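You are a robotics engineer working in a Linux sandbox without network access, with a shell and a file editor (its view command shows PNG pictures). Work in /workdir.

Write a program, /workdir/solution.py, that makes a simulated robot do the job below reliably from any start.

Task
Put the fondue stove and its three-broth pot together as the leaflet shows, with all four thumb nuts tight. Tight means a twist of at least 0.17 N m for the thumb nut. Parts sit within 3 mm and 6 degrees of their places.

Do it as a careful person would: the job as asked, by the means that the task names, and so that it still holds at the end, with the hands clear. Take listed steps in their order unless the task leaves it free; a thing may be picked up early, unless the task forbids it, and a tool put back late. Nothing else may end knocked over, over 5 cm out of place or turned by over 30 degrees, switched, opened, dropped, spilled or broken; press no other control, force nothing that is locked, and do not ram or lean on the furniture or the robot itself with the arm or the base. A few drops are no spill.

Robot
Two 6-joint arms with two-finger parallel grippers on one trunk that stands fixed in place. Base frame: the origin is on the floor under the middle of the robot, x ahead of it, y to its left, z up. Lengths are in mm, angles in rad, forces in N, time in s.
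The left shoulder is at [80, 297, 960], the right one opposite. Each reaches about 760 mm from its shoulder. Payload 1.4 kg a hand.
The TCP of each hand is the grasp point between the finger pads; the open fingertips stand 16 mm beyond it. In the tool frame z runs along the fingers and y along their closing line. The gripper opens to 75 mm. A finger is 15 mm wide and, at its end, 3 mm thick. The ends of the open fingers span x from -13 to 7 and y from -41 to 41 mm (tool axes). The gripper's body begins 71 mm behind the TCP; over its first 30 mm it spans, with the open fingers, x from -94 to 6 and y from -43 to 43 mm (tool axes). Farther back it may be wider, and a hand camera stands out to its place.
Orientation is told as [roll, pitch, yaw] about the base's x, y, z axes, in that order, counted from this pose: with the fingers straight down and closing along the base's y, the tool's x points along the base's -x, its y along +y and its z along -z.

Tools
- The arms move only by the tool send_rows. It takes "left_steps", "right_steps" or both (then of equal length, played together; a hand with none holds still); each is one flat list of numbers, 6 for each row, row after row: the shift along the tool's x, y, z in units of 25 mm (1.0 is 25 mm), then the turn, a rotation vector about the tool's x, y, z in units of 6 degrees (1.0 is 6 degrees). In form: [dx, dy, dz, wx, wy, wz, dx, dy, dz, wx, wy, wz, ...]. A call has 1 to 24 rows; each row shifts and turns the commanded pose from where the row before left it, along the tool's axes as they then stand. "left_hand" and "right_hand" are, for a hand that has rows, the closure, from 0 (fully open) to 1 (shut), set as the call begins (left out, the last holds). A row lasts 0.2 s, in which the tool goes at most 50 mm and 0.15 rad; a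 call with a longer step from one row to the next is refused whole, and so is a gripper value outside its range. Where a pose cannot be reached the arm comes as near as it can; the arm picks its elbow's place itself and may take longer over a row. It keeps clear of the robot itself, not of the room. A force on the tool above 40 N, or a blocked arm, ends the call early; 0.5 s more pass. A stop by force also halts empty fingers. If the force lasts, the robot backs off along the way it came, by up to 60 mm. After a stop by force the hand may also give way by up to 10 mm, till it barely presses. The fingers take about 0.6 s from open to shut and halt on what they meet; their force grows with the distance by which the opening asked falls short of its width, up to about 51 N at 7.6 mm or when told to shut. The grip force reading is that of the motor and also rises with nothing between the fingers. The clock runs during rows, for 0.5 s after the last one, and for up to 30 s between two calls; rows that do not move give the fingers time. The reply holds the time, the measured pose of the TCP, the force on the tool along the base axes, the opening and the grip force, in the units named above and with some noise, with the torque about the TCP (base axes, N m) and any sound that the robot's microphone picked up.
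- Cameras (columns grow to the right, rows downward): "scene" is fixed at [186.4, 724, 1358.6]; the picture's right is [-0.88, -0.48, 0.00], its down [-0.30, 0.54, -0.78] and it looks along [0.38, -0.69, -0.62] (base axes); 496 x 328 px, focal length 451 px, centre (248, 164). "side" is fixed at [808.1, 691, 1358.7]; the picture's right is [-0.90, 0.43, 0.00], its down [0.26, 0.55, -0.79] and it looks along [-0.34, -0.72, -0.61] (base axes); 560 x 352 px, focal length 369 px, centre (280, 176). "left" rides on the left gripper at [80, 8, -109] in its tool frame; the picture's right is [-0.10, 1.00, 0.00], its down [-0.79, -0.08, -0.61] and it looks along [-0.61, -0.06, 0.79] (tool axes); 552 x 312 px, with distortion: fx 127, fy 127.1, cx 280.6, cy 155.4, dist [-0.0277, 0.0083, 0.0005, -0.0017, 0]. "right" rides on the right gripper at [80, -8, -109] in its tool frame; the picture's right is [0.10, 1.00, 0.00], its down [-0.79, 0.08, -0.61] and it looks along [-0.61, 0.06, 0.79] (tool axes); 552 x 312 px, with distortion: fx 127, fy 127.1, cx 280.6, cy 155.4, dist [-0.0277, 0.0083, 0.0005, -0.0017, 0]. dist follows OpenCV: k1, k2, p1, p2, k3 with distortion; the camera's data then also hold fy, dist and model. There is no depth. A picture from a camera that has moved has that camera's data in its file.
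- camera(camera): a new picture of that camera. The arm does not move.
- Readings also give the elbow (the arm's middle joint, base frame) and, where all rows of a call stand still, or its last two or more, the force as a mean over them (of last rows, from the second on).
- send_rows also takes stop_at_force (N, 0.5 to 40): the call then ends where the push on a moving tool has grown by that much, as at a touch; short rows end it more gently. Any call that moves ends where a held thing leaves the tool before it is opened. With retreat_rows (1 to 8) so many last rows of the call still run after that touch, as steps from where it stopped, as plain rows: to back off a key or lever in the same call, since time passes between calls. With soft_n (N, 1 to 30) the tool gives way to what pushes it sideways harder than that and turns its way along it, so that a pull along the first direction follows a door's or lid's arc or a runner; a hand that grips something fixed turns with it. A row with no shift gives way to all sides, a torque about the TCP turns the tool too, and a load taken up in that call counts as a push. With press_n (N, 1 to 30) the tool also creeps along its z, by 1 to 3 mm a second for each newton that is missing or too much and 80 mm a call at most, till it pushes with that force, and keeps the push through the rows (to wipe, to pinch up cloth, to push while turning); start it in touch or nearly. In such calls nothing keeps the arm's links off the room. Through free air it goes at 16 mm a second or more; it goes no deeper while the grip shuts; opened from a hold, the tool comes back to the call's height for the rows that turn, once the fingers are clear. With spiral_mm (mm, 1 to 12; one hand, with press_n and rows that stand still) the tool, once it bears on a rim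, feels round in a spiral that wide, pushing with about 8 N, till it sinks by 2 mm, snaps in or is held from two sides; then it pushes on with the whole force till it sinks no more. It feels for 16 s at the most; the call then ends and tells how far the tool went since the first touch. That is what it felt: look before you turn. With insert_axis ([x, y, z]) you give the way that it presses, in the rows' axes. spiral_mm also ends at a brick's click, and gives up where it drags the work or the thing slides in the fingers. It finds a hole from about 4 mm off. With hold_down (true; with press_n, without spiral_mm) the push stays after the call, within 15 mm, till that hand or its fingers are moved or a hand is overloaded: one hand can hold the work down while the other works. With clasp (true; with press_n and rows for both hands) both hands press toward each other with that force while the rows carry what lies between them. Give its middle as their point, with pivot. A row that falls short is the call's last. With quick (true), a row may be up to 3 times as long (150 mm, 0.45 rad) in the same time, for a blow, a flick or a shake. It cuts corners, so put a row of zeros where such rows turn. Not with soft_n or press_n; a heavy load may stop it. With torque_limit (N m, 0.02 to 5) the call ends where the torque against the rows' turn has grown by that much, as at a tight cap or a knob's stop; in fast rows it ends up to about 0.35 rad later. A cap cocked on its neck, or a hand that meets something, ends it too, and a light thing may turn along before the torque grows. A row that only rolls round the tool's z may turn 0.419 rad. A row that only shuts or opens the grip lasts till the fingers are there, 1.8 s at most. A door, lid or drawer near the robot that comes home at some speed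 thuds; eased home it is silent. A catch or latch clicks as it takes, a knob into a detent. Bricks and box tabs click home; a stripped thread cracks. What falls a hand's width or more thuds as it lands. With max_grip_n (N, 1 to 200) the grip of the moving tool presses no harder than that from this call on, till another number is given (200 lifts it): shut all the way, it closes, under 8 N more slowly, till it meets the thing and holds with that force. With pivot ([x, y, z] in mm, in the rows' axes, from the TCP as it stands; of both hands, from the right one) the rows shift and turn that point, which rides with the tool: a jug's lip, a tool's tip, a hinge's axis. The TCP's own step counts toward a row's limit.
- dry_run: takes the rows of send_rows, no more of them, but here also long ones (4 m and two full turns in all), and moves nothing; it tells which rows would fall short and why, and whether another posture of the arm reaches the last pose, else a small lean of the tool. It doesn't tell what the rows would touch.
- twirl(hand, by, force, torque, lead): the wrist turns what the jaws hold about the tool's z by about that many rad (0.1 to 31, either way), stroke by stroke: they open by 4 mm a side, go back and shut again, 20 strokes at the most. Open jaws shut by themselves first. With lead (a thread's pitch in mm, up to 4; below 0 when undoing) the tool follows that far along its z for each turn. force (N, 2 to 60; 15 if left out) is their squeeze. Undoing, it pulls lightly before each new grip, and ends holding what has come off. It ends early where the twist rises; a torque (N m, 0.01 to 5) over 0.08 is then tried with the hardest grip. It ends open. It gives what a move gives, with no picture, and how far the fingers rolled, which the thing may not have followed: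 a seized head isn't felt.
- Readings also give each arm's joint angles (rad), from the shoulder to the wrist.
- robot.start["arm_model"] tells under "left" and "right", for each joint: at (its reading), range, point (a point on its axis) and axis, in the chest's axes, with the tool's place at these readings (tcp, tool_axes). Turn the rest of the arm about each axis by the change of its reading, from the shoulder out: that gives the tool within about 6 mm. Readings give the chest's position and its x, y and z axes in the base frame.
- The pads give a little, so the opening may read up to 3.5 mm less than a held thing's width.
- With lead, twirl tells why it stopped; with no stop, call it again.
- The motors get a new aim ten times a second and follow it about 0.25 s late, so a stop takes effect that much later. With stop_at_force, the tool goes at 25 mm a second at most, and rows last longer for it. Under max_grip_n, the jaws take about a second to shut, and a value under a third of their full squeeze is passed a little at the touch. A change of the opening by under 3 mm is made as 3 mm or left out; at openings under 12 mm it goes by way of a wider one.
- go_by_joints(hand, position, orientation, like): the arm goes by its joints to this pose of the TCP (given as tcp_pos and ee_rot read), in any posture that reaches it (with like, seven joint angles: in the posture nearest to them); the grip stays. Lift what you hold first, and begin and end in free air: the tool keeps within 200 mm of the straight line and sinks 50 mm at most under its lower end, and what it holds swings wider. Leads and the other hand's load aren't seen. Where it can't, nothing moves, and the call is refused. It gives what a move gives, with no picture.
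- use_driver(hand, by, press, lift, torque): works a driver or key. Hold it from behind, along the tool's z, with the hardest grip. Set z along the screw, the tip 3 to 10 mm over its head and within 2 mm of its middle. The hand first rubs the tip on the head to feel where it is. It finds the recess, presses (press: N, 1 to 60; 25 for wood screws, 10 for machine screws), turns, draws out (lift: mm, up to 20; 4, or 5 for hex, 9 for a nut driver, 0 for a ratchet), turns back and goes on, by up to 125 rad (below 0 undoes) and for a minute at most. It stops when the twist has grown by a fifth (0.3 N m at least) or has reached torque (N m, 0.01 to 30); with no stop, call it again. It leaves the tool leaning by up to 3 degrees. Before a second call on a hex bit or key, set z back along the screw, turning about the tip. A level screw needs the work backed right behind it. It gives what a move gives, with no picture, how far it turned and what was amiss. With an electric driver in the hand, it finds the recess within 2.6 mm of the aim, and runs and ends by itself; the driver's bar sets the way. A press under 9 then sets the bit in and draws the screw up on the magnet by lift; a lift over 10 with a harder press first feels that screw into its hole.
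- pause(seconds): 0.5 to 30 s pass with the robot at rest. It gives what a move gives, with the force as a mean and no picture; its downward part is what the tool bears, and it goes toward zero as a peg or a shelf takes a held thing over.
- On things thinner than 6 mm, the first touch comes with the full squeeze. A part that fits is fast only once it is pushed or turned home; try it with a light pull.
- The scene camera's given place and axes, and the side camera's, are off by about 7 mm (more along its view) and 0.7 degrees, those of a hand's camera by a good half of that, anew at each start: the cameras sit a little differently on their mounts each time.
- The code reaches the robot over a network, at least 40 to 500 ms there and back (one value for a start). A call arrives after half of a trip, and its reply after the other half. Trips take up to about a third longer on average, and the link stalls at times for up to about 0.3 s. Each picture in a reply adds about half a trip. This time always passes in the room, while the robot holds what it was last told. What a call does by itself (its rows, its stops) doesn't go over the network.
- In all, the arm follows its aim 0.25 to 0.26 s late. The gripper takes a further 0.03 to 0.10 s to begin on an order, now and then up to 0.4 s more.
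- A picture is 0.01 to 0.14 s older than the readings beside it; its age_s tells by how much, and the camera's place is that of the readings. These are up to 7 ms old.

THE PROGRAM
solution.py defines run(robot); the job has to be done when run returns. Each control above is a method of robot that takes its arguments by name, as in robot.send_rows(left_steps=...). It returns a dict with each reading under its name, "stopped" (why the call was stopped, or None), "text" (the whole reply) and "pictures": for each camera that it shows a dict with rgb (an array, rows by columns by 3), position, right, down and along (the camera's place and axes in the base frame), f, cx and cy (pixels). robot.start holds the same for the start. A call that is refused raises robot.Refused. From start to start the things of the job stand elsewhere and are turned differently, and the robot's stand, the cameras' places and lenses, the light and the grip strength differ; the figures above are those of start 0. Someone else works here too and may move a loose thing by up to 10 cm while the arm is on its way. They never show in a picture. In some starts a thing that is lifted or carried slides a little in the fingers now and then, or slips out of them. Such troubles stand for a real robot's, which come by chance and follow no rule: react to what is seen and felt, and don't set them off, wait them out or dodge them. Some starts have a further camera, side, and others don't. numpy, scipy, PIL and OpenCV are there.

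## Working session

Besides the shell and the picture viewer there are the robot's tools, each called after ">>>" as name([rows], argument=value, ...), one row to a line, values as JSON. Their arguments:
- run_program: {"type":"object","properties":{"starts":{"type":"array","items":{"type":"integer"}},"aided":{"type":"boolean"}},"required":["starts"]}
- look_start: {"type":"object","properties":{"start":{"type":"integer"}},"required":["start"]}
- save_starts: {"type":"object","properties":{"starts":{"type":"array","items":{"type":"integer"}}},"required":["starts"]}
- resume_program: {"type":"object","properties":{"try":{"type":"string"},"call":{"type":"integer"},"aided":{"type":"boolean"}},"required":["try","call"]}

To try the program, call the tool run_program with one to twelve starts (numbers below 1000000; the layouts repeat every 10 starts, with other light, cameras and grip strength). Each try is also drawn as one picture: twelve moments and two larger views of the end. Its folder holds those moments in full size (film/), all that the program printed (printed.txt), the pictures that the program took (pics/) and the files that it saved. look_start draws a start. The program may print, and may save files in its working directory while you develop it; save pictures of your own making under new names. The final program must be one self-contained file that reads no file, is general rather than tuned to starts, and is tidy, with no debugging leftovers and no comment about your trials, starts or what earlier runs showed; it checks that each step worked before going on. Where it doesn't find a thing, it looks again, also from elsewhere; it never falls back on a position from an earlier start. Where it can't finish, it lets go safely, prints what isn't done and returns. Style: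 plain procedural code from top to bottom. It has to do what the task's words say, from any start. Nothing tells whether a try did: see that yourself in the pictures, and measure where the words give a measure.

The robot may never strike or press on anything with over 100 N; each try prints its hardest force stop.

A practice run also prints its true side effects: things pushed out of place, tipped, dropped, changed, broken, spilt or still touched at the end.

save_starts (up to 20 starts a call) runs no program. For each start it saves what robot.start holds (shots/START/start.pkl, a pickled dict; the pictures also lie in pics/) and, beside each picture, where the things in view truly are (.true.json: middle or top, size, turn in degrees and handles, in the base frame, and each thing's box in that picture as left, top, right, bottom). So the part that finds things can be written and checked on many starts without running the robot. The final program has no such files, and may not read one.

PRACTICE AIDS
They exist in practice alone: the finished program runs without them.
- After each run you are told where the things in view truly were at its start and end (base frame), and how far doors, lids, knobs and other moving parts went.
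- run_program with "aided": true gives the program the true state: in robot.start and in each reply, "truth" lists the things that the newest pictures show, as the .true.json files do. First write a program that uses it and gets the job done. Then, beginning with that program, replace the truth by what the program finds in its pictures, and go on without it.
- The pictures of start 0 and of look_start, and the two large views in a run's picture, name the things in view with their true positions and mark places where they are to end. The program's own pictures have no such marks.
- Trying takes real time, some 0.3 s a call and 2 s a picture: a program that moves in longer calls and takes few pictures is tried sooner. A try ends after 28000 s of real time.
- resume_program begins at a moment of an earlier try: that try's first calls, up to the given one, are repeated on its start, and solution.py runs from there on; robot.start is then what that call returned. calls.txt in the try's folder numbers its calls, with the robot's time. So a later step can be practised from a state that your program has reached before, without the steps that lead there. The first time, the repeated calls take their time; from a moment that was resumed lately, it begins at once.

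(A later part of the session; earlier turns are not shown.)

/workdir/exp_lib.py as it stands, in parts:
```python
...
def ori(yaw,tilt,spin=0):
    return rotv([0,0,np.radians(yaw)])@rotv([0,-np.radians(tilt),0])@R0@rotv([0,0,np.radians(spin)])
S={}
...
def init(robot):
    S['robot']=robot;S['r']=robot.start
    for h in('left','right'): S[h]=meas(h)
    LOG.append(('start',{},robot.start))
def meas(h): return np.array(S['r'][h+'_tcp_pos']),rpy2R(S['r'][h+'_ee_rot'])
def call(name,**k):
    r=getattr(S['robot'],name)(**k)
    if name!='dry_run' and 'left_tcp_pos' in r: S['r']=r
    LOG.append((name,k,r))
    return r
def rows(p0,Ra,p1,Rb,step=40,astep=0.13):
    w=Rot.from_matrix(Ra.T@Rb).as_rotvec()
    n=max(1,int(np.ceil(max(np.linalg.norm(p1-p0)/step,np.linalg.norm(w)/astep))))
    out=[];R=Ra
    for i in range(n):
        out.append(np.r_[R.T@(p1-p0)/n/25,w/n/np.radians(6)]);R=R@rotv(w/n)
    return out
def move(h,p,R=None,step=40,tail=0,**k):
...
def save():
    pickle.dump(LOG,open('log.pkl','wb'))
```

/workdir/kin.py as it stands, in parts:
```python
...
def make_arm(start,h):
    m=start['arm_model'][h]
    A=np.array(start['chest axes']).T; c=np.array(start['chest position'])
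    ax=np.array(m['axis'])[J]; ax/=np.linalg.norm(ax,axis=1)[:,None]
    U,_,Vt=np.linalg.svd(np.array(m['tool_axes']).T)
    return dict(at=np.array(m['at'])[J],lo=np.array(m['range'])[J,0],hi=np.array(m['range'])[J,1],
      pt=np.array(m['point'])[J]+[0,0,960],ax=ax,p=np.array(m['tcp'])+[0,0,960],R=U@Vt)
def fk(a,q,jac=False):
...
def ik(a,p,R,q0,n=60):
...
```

View /workdir/v/m.png

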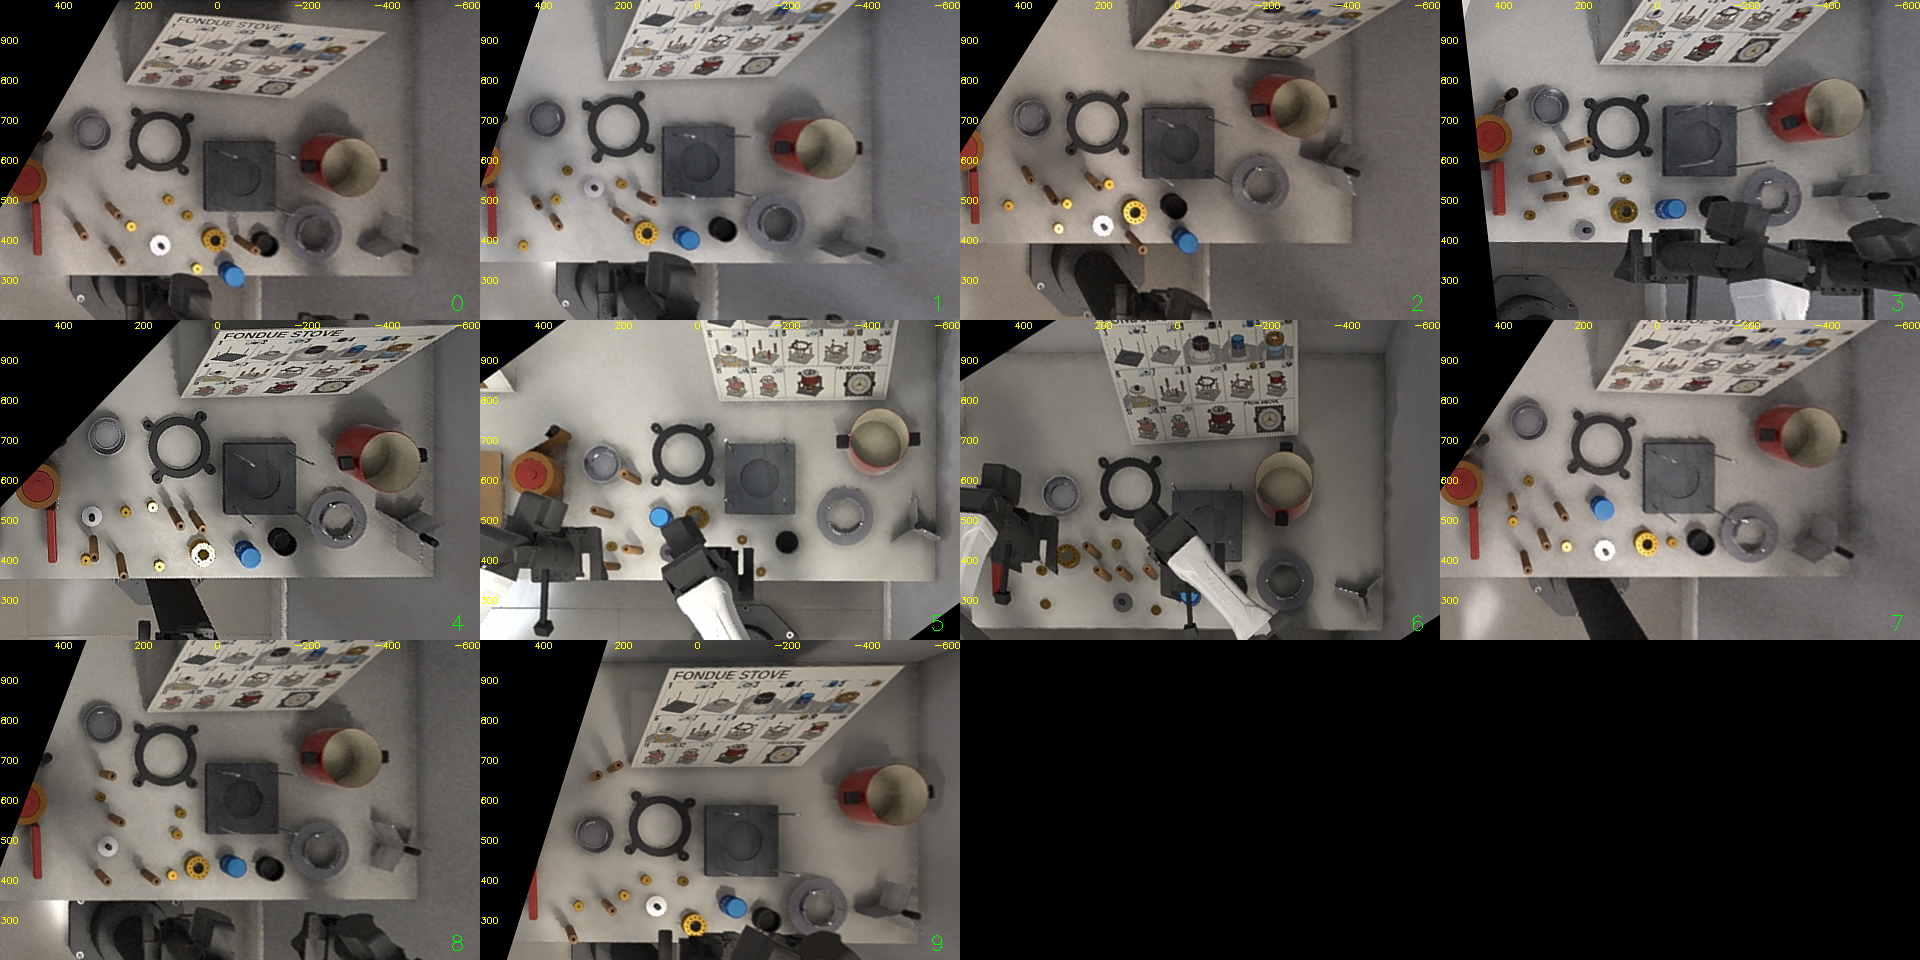

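```bash
cd /workdir
cat > e3.py <<'E'
def run(robot):
    init(robot)
    h='right';a=make_arm(robot.start,h)
    def qm(): return np.array(S['r'][h+'_joint angles'])[J]
    def goq(q,tail=1):
        p,R=fk(a,q);p0,Ra=S[h]
        rs=rows(p0,Ra,p,R)+[np.zeros(6)]*tail
        r=call('send_rows',right_steps=[float(x) for x in np.ravel(rs)]);S[h]=(p,R)
        pm,Rm=meas(h);qq,_=ik(a,pm,Rm,qm())
        return qq
    try:
        move('left',[330,350,1000],ori(0,10))
        move(h,[400,-250,1000],ori(0,20))
        move(h,[640,-250,930],ori(10,50),tail=2)
        q0,_=ik(a,*S[h],qm())
        for k in [0,0,0,.3,.6,.9,1.2,1.5,1.8,2.1,2.4,2.7,3,3,3,2.7,2.4,2.1,1.8,1.5,1.2,.9,.6,.3,0,-.3,-.6,-.9,-1.2,-.9,-.6,-.3,0,.3,.6,.9,1.2,1.5]:
            sg=np.array([.4,.6,.6,1,1,1])
            q=goq(q0+np.radians(k)*sg)
            print('ID',k,np.degrees(q-q0),np.degrees(q0+np.radians(k)*sg-q))
        r=call('pause',seconds=5);print('ID pause',np.degrees(ik(a,*meas(h),qm())[0]-q0))
        move(h,[620,-250,830],ori(5,70),tail=2)
        for z in range(820,765,-5): move(h,[620,-250,z],tail=1)
        call('camera',camera='scene');call('camera',camera=h)
        move(h,[620,-250,830])
        move(h,[600,-250,780],ori(5,35),right_hand=1.0,tail=2)
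        for z in range(770,715,-5): move(h,[600,-250,z],tail=1)
        move(h,[600,-250,800],right_hand=0.4)
        move(h,[600,-250,920])
        move(h,[433,-172,920],ori(25,15))
        move(h,[433,-172,815],tail=2);call('camera',camera=h)
        move(h,[433,-172,815],right_hand=1.0,tail=4);call('camera',camera='scene')
        for i in range(7):
            move(h,S[h][0]+[0,-8,0],tail=1)
        call('camera',camera='scene');call('camera',camera=h)
        move(h,[433,-172,815])
        move(h,[433,-172,815],right_hand=0.0,tail=3)
        move(h,[433,-172,950])
    finally: save()
E
cat exp_lib.py kin.py e3.py > solution.py
```

```text
(no output)
```

>>> run_program(starts=[9])

```text
start 9: the program ran to its end; ended at 119 s after 88 calls; force stops 0; side effects: none; picture: runs/005_start9/film.png
truly, at the start (base frame, mm): steel drip dish middle [515.0, 261.0, 750.0], turned -164.0 degrees; black burner cup middle [307.0, -159.0, 754.0], turned -10.0 degrees; blue fuel tin middle [342.0, -75.0, 759.0], turned -82.0 degrees; brass flame cover middle [293.0, 15.0, 749.0], turned 154.0 degrees; snuffer lid middle [338.0, 107.0, 751.0], turned -111.0 degrees; wooden leg middle [345.0, 232.0, 780.0], turned -97.0 degrees; wooden leg middle [656.0, 265.0, 780.0], turned -107.0 degrees; wooden leg middle [678.0, 219.0, 780.0], turned -113.0 degrees; wooden leg middle [280.0, 321.0, 780.0], turned 148.0 degrees; black support ring middle [536.0, 98.0, 745.0], turned -97.0 degrees; red enamel pot middle [612.0, -405.0, 785.0], turned -85.0 degrees; three-way divider middle [355.0, -451.0, 788.0], turned -107.0 degrees; splash guard middle [337.0, -289.0, 751.0], turned -88.0 degrees; thumb nut middle [403.0, 133.0, 746.0], turned -153.0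 degrees; thumb nut middle [338.0, 299.0, 746.0], turned 158.0 degrees; thumb nut middle [400.0, 41.0, 746.0], turned 27.0 degrees
truly, at the end (base frame, mm): steel drip dish middle [515.0, 261.0, 750.0], turned -164.0 degrees; black burner cup middle [307.0, -159.0, 754.0], turned -10.0 degrees; blue fuel tin middle [342.0, -75.0, 759.0], turned -82.0 degrees; brass flame cover middle [293.0, 15.0, 749.0], turned 154.0 degrees; snuffer lid middle [338.0, 107.0, 751.0], turned -111.0 degrees; wooden leg middle [345.0, 232.0, 780.0], turned -97.0 degrees; wooden leg middle [656.0, 265.0, 780.0], turned -107.0 degrees; wooden leg middle [678.0, 219.0, 780.0], turned -113.0 degrees; wooden leg middle [280.0, 321.0, 780.0], turned 148.0 degrees; black support ring middle [536.0, 98.0, 745.0], turned -97.0 degrees; red enamel pot middle [604.0, -405.0, 785.0], turned -98.0 degrees; three-way divider middle [355.0, -451.0, 788.0], turned -107.0 degrees; splash guard middle [337.0, -289.0, 751.0], turned -88.0 degrees; thumb nut middle [403.0, 133.0, 746.0], turned -153.0 degrees; thumb nut middle [338.0, 299.0, 746.0], turned 158.0 degrees; thumb nut middle [400.0, 41.0, 746.0], turned 27.0 degrees
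 [13.9  4.2 34. ] [-0.122 -6.128  1.502] F [-4.3, -0.6, 0.3] w 0.0 None []
right t 88.5 cmd [ 600. -250.  745.] err [14.3  3.6 34. ] [-0.122 -6.128  1.502] F [-4.5, -0.3, 1.7] w 0.0 None []
right t 89.8 cmd [ 600. -250.  740.] err [15.   3.7 33.8] [-0.128 -6.128  1.388] F [-4.0, -0.6, 1.3] w 0.0 None []
right t 91.0 cmd [ 600. -250.  735.] err [15.9  4.2 33.7] [-0.122 -6.128  1.502] F [-4.3, -0.8, 2.0] w 0.0 None []
right t 92.3 cmd [ 600. -250.  730.] err [16.2  4.1 33.5] [-0.128 -6.071  1.503] F [-3.5, 0.6, 1.5] w 0.0 None []
right t 93.5 cmd [ 600. -250.  725.] err [17.   3.6 33.9] [-0.128 -6.128  1.388] F [-3.8, 0.9, 1.5] w 0.0 None []
right t 94.8 cmd [ 600. -250.  720.] err [16.7  4.4 34.8] [-0.135 -6.014  1.503] F [-4.4, 0.3, 3.8] w 0.0 None []
right t 96.0 cmd [ 600. -250.  800.] err [16.1  4.8 34.5] [ 0.11  -8.292  1.371] F [1.3, -0.1, -0.8] w 45.1 None []
right t 97.5 cmd [ 600. -250.  920.] err [ 3.5  5.6 34.5] [-0.003 -8.652  1.567] F [-0.2, 0.2, -0.6] w 45.1 None []
right t 99.4 cmd [ 433. -172.  920.] err [-0.6  2.9 12.5] [ 0.774 -7.267  0.481] F [2.0, 1.2, -0.6] w 45.1 None []
right t 101.2 cmd [ 433. -172.  815.] err [ 7.5  2.2 15. ] [ 0.113 -6.383  0.663] F [-0.4, -0.2, 0.8] w 45.1 None []
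right t 104.0 cmd [ 433. -172.  815.] err [ 5.3  5.  13.3] [ 0.988 -5.958  0.809] F [-4.9, 1.1, 0.0] w 5.7 None []
right t 105.7 cmd [ 433. -180.  815.] err [ 5.1 10.2 13.4] [ 1.664 -5.885  0.732] F [-1.2, 7.8, 3.4] w 5.7 None []
right t 107.0 cmd [ 433. -188.  815.] err [ 4.3 10.  13.2] [ 1.625 -5.779  0.962] F [-0.2, 8.0, 2.6] w 5.7 None []
right t 108.2 cmd [ 433. -196.  815.] err [ 4.1  8.5 13.2] [ 1.318 -5.612  1.181] F [0.5, 5.8, 1.4] w 5.7 None []
right t 109.4 cmd [ 433. -204.  815.] err [ 4.   8.5 12.9] [ 1.349 -5.662  1.294] F [0.7, 6.2, 3.3] w 5.7 None []
right t 110.7 cmd [ 433. -212.  815.] err [ 4.5  7.6 13.1] [ 1.087 -5.728  1.379] F [-0.1, 6.4, 2.3] w 5.7 None []
right t 111.9 cmd [ 433. -220.  815.] err [ 5.1  7.8 12.9] [ 1.168 -5.881  1.491] F [-0.7, 6.1, -0.3] w 5.7 None []
right t 113.1 cmd [ 433. -228.  815.] err [ 5.9  9.1 12.6] [ 1.411 -6.016  1.427] F [1.5, 7.8, -0.4] w 5.7 None []
right t 115.4 cmd [ 433. -172.  815.] err [  1.2 -17.9  14. ] [-3.814 -5.043  1.233] F [-2.5, -13.6, 6.6] w 6.6 None []
right t 117.7 cmd [ 433. -172.  815.] err [ 7.3 -1.5 13.8] [-0.739 -6.512  1.478] F [-2.5, -0.5, 0.6] w 75.0 None []
right t 119.3 cmd [ 433. -172.  950.] err [ 0.2  1.5 10.7] [ 0.167 -8.3    1.413] F [-0.7, -0.1, -1.6] w 75.0 None []
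```

```bash
cd /workdir; cat $(ls -d runs/*_start9 | tail -1)/printed.txt | cut -c1-150
```

```text
left t 1.7 cmd [ 330.  350. 1000.] err [-3.4  0.2  1.5] [0.445 0.495 1.567] F [0.0, 0.8, 1.4] w 75.0 None []
right t 3.7 cmd [ 400. -250. 1000.] err [-3.8 -0.7 -0.3] [-0.26   0.695 -1.701] F [-3.0, -1.0, -1.3] w 75.0 None []
right t 6.4 cmd [ 640. -250.  930.] err [-2.9  0.4 -0.6] [ 0.081  0.633 -0.614] F [-3.8, -0.5, -0.5] w 75.0 None []
ID 0 [ 0.142 -0.291  0.243  0.515  0.487  0.595] [-0.142  0.291 -0.243 -0.515 -0.487 -0.595]
ID 0 [ 0.141 -0.272  0.191  0.549  0.487  0.594] [-0.141  0.272 -0.191 -0.549 -0.487 -0.594]
ID 0 [ 0.14  -0.249  0.153  0.563  0.486  0.594] [-0.14   0.249 -0.153 -0.563 -0.486 -0.594]
ID 0.3 [ 0.138 -0.1    0.205  0.593  0.455  0.539] [-0.018  0.28  -0.025 -0.293 -0.155 -0.239]
ID 0.6 [0.332 0.146 0.182 0.536 0.568 0.618] [-0.092  0.214  0.178  0.064  0.032 -0.018]
ID 0.9 [0.422 0.273 0.401 0.466 0.767 0.658] [-0.062  0.267  0.139  0.434  0.133  0.242]
ID 1.2 [0.441 0.669 0.374 1.131 0.769 0.643] [0.039 0.051 0.346 0.069 0.431 0.557]
ID 1.5 [0.608 0.637 0.927 1.039 1.342 0.962] [-0.008  0.263 -0.027  0.461  0.158  0.538]
ID 1.8 [0.689 0.691 1.207 1.219 1.35  1.185] [ 0.031  0.389 -0.127  0.581  0.45   0.615]
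ID 2.1 [0.87  1.058 1.116 1.721 1.857 1.708] [-0.03   0.202  0.144  0.379  0.243  0.392]
ID 2.4 [0.902 1.2   1.209 2.166 2.036 1.945] [0.058 0.24  0.231 0.234 0.364 0.455]
ID 2.7 [1.111 1.225 1.981 2.163 2.285 2.026] [-0.031  0.395 -0.361  0.537  0.415  0.674]
ID 3 [1.184 1.403 2.012 2.281 2.782 2.397] [ 0.016  0.397 -0.212  0.719  0.218  0.603]
ID 3 [1.172 1.377 2.069 2.304 2.854 2.469] [ 0.028  0.423 -0.269  0.696  0.146  0.531]
ID 3 [1.172 1.377 2.069 2.304 2.854 2.469] [ 0.028  0.423 -0.269  0.696  0.146  0.531]
ID 2.7 [1.108 1.427 1.517 2.636 2.805 2.428] [-0.028  0.193  0.103  0.064 -0.105  0.272]
ID 2.4 [1.03  1.43  1.243 2.677 2.825 2.46 ] [-0.07   0.01   0.197 -0.277 -0.425 -0.06 ]
ID 2.1 [0.923 1.347 1.379 2.635 2.441 2.301] [-0.083 -0.087 -0.119 -0.535 -0.341 -0.201]
ID 1.8 [0.896 1.34  0.831 2.732 2.408 2.295] [-0.176 -0.26   0.249 -0.932 -0.608 -0.495]
ID 1.5 [0.82  1.124 1.033 2.128 2.107 1.979] [-0.22  -0.224 -0.133 -0.628 -0.607 -0.479]
ID 1.2 [0.641 0.941 0.875 2.03  1.69  1.552] [-0.161 -0.221 -0.155 -0.83  -0.49  -0.352]
ID 0.9 [0.443 0.902 0.356 1.921 1.268 1.209] [-0.083 -0.362  0.184 -1.021 -0.368 -0.309]
ID 0.6 [0.327 0.785 0.084 1.809 0.949 0.962] [-0.087 -0.425  0.276 -1.209 -0.349 -0.362]
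ID 0.3 [0.206 0.396 0.137 1.013 0.728 0.678] [-0.086 -0.216  0.043 -0.713 -0.428 -0.378]
ID 0 [-0.027  0.237  0.22   0.603  0.222  0.293] [ 0.027 -0.237 -0.22  -0.603 -0.222 -0.293]
ID -0.3 [-0.009  0.158 -0.245  0.793  0.328  0.33 ] [-0.111 -0.338  0.065 -1.093 -0.628 -0.63 ]
ID -0.6 [-0.137 -0.268 -0.126 -0.031  0.029 -0.106] [-0.103 -0.092 -0.234 -0.569 -0.629 -0.494]
ID -0.9 [-0.311 -0.218 -0.481 -0.146 -0.562 -0.433] [-0.049 -0.322 -0.059 -0.754 -0.338 -0.467]
ID -1.2 [-0.376 -0.252 -0.876 -0.151 -0.914 -0.648] [-0.104 -0.468  0.156 -1.049 -0.286 -0.552]
ID -0.9 [-0.249 -0.373 -0.657 -0.433 -0.76  -0.586] [-0.111 -0.167  0.117 -0.467 -0.14  -0.314]
ID -0.6 [-0.289 -0.362 -0.198 -0.382 -0.776 -0.591] [ 0.049  0.002 -0.162 -0.218  0.176 -0.009]
ID -0.3 [-0.194 -0.307  0.228 -0.296 -0.657 -0.585] [ 0.074  0.127 -0.408 -0.004  0.357  0.285]
ID 0 [-0.111 -0.286  0.241 -0.334 -0.593 -0.531] [ 0.111  0.286 -0.241  0.334  0.593  0.531]
ID 0.3 [ 0.058 -0.258  0.221 -0.154 -0.028 -0.331] [ 0.062  0.438 -0.041  0.454  0.328  0.631]
ID 0.6 [ 0.267 -0.059  0.395  0.243  0.494 -0.003] [-0.027  0.419 -0.035  0.357  0.106  0.603]
ID 0.9 [0.172 0.119 0.464 0.581 0.392 0.228] [0.188 0.421 0.076 0.319 0.508 0.672]
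ID 1.2 [0.45  0.367 0.49  0.908 0.924 0.674] [0.03  0.353 0.23  0.292 0.276 0.526]
ID 1.5 [0.557 0.469 1.097 1.114 0.998 0.689] [ 0.043  0.431 -0.197  0.386  0.502  0.811]
ID pause [0.59  0.526 1.027 1.125 1.022 0.712]
right t 62.3 cmd [ 620. -250.  830.] err [-1.4  0.6  1.5] [-0.313  0.357  0.435] F [0.2, 0.5, 1.0] w 75.0 None []
right t 63.5 cmd [ 620. -250.  820.] err [-1.9  0.3  0.4] [-0.338  0.584  0.55 ] F [-1.7, -1.1, 1.9] w 75.0 None []
right t 64.8 cmd [ 620. -250.  815.] err [-1.9  0.5  1.1] [-0.326  0.47   0.55 ] F [-0.6, -0.2, 2.2] w 75.0 None []
right t 66.0 cmd [ 620. -250.  810.] err [-1.2  0.6  1.7] [-0.335  0.182  0.442] F [-2.8, -0.6, 2.1] w 75.0 None []
right t 67.2 cmd [ 620. -250.  805.] err [0.9 1.  6. ] [-0.249 -0.616  0.554] F [-2.4, -0.1, 4.1] w 74.8 None []
right t 68.5 cmd [ 620. -250.  800.] err [ 3.5  0.7 10.4] [-0.213 -1.822  0.337] F [-3.3, 0.6, 4.5] w 74.8 None []
right t 69.7 cmd [ 620. -250.  795.] err [ 5.7  1.5 15.5] [-0.197 -3.031  0.354] F [-3.3, -0.7, 5.8] w 74.8 None []
right t 71.0 cmd [ 620. -250.  790.] err [ 8.6  1.8 20.4] [-0.205 -4.13   0.488] F [-3.8, -0.1, 7.0] w 74.8 None []
right t 72.2 cmd [ 620. -250.  785.] err [11.1  1.9 25.1] [-0.248 -5.351  0.63 ] F [-3.1, 0.9, 8.2] w 74.8 None []
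right t 73.5 cmd [ 620. -250.  780.] err [12.8  3.2 29. ] [-0.216 -6.272  0.581] F [-4.1, 1.4, 9.1] w 74.8 None []
right t 74.7 cmd [ 620. -250.  775.] err [13.6  4.6 32.8] [-0.114 -6.841  1.093] F [-6.5, 2.7, 13.6] w 74.8 None []
right t 76.5 cmd [ 620. -250.  770.] err [16.   4.8 42.1] [-0.325 -7.865  1.089] F [0.5, 0.5, 2.9] w 75.0 stopped in row 2 (right hand): the arm was b
right t 78.8 cmd [ 620. -250.  830.] err [10.   4.9 40.6] [-0.28  -8.383  1.205] F [2.5, 0.2, -0.7] w 75.0 None []
right t 81.0 cmd [ 600. -250.  780.] err [14.4  4.8 36. ] [-0.071 -7.333  1.536] F [-4.4, -0.5, 0.7] w 0.0 None []
right t 82.3 cmd [ 600. -250.  770.] err [11.8  3.9 34.1] [-0.167 -6.133  1.467] F [-2.8, -1.1, 0.7] w 0.0 None []
right t 83.5 cmd [ 600. -250.  765.] err [12.5  4.3 33.7] [-0.158 -6.19   1.524] F [-3.1, -0.6, 1.7] w 0.0 None []
right t 84.8 cmd [ 600. -250.  760.] err [13.7  4.4 35. ] [-0.142 -6.361  1.465] F [-0.5, 0.3, 0.9] w 0.0 None []
right t 86.0 cmd [ 600. -250.  755.] err [14.1  4.4 35. ] [-0.084 -6.47   1.5  ] F [-0.4, -0.4, 1.5] w 0.0 None []
right t 87.3 cmd [ 600. -250.  750.] err [13.9  4.2 34. ] [-0.122 -6.128  1.502] F [-4.3, -0.6, 0.3] w 0.0 None []
right t 88.5 cmd [ 600. -250.  745.] err [14.3  3.6 34. ] [-0.122 -6.128  1.502] F [-4.5, -0.3, 1.7] w 0.0 None []
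right t 89.8 cmd [ 600. -250.  740.] err [15.   3.7 33.8] [-0.128 -6.128  1.388] F [-4.0, -0.6, 1.3] w 0.0 None []
right t 91.0 cmd [ 600. -250.  735.] err [15.9  4.2 33.7] [-0.122 -6.128  1.502] F [-4.3, -0.8, 2.0] w 0.0 None []
right t 92.3 cmd [ 600. -250.  730.] err [16.2  4.1 33.5] [-0.128 -6.071  1.503] F [-3.5, 0.6, 1.5] w 0.0 None []
right t 93.5 cmd [ 600. -250.  725.] err [17.   3.6 33.9] [-0.128 -6.128  1.388] F [-3.8, 0.9, 1.5] w 0.0 None []
right t 94.8 cmd [ 600. -250.  720.] err [16.7  4.4 34.8] [-0.135 -6.014  1.503] F [-4.4, 0.3, 3.8] w 0.0 None []
right t 96.0 cmd [ 600. -250.  800.] err [16.1  4.8 34.5] [ 0.11  -8.292  1.371] F [1.3, -0.1, -0.8] w 45.1 None []
right t 97.5 cmd [ 600. -250.  920.] err [ 3.5  5.6 34.5] [-0.003 -8.652  1.567] F [-0.2, 0.2, -0.6] w 45.1 None []
right t 99.4 cmd [ 433. -172.  920.] err [-0.6  2.9 12.5] [ 0.774 -7.267  0.481] F [2.0, 1.2, -0.6] w 45.1 None []
right t 101.2 cmd [ 433. -172.  815.] err [ 7.5  2.2 15. ] [ 0.113 -6.383  0.663] F [-0.4, -0.2, 0.8] w 45.1 None []
right t 104.0 cmd [ 433. -172.  815.] err [ 5.3  5.  13.3] [ 0.988 -5.958  0.809] F [-4.9, 1.1, 0.0] w 5.7 None []
right t 105.7 cmd [ 433. -180.  815.] err [ 5.1 10.2 13.4] [ 1.664 -5.885  0.732] F [-1.2, 7.8, 3.4] w 5.7 None []
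right t 107.0 cmd [ 433. -188.  815.] err [ 4.3 10.  13.2] [ 1.625 -5.779  0.962] F [-0.2, 8.0, 2.6] w 5.7 None []
right t 108.2 cmd [ 433. -196.  815.] err [ 4.1  8.5 13.2] [ 1.318 -5.612  1.181] F [0.5, 5.8, 1.4] w 5.7 None []
right t 109.4 cmd [ 433. -204.  815.] err [ 4.   8.5 12.9] [ 1.349 -5.662  1.294] F [0.7, 6.2, 3.3] w 5.7 None []
right t 110.7 cmd [ 433. -212.  815.] err [ 4.5  7.6 13.1] [ 1.087 -5.728  1.379] F [-0.1, 6.4, 2.3] w 5.7 None []
right t 111.9 cmd [ 433. -220.  815.] err [ 5.1  7.8 12.9] [ 1.168 -5.881  1.491] F [-0.7, 6.1, -0.3] w 5.7 None []
right t 113.1 cmd [ 433. -228.  815.] err [ 5.9  9.1 12.6] [ 1.411 -6.016  1.427] F [1.5, 7.8, -0.4] w 5.7 None []
right t 115.4 cmd [ 433. -172.  815.] err [  1.2 -17.9  14. ] [-3.814 -5.043  1.233] F [-2.5, -13.6, 6.6] w 6.6 None []
right t 117.7 cmd [ 433. -172.  815.] err [ 7.3 -1.5 13.8] [-0.739 -6.512  1.478] F [-2.5, -0.5, 0.6] w 75.0 None []
right t 119.3 cmd [ 433. -172.  950.] err [ 0.2  1.5 10.7] [ 0.167 -8.3    1.413] F [-0.7, -0.1, -1.6] w 75.0 None []
```

```bash
cd /workdir; ls; ls src runs runs/005_start9 runs/005_start9/pics | head -100
```

```text
dev.py
dev_shapes0.py
devba.py
e1.py
e2.py
e3.py
exp_lib.py
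kin.py
leaf.py
mont.py
pics
runs
shots
solution.py
src
start0
t1.py
t2.py
t3.py
t4.py
up.py
v
runs:
002_start8
003_start8
004_start6
005_start9

runs/005_start9:
calls.txt
film
film.png
log.pkl
pics
printed.txt
solution.py

runs/005_start9/pics:
000_left.json
000_left.png
000_right.json
000_right.png
000_scene.json
000_scene.png
000_side.json
000_side.png
067_scene.json
067_scene.png
068_right.json
068_right.png
090_right.json
090_right.png
092_scene.json
092_scene.png
101_scene.json
101_scene.png
102_right.json
102_right.png

src:
a_math.py
b0_solids.py
c_see.py
```

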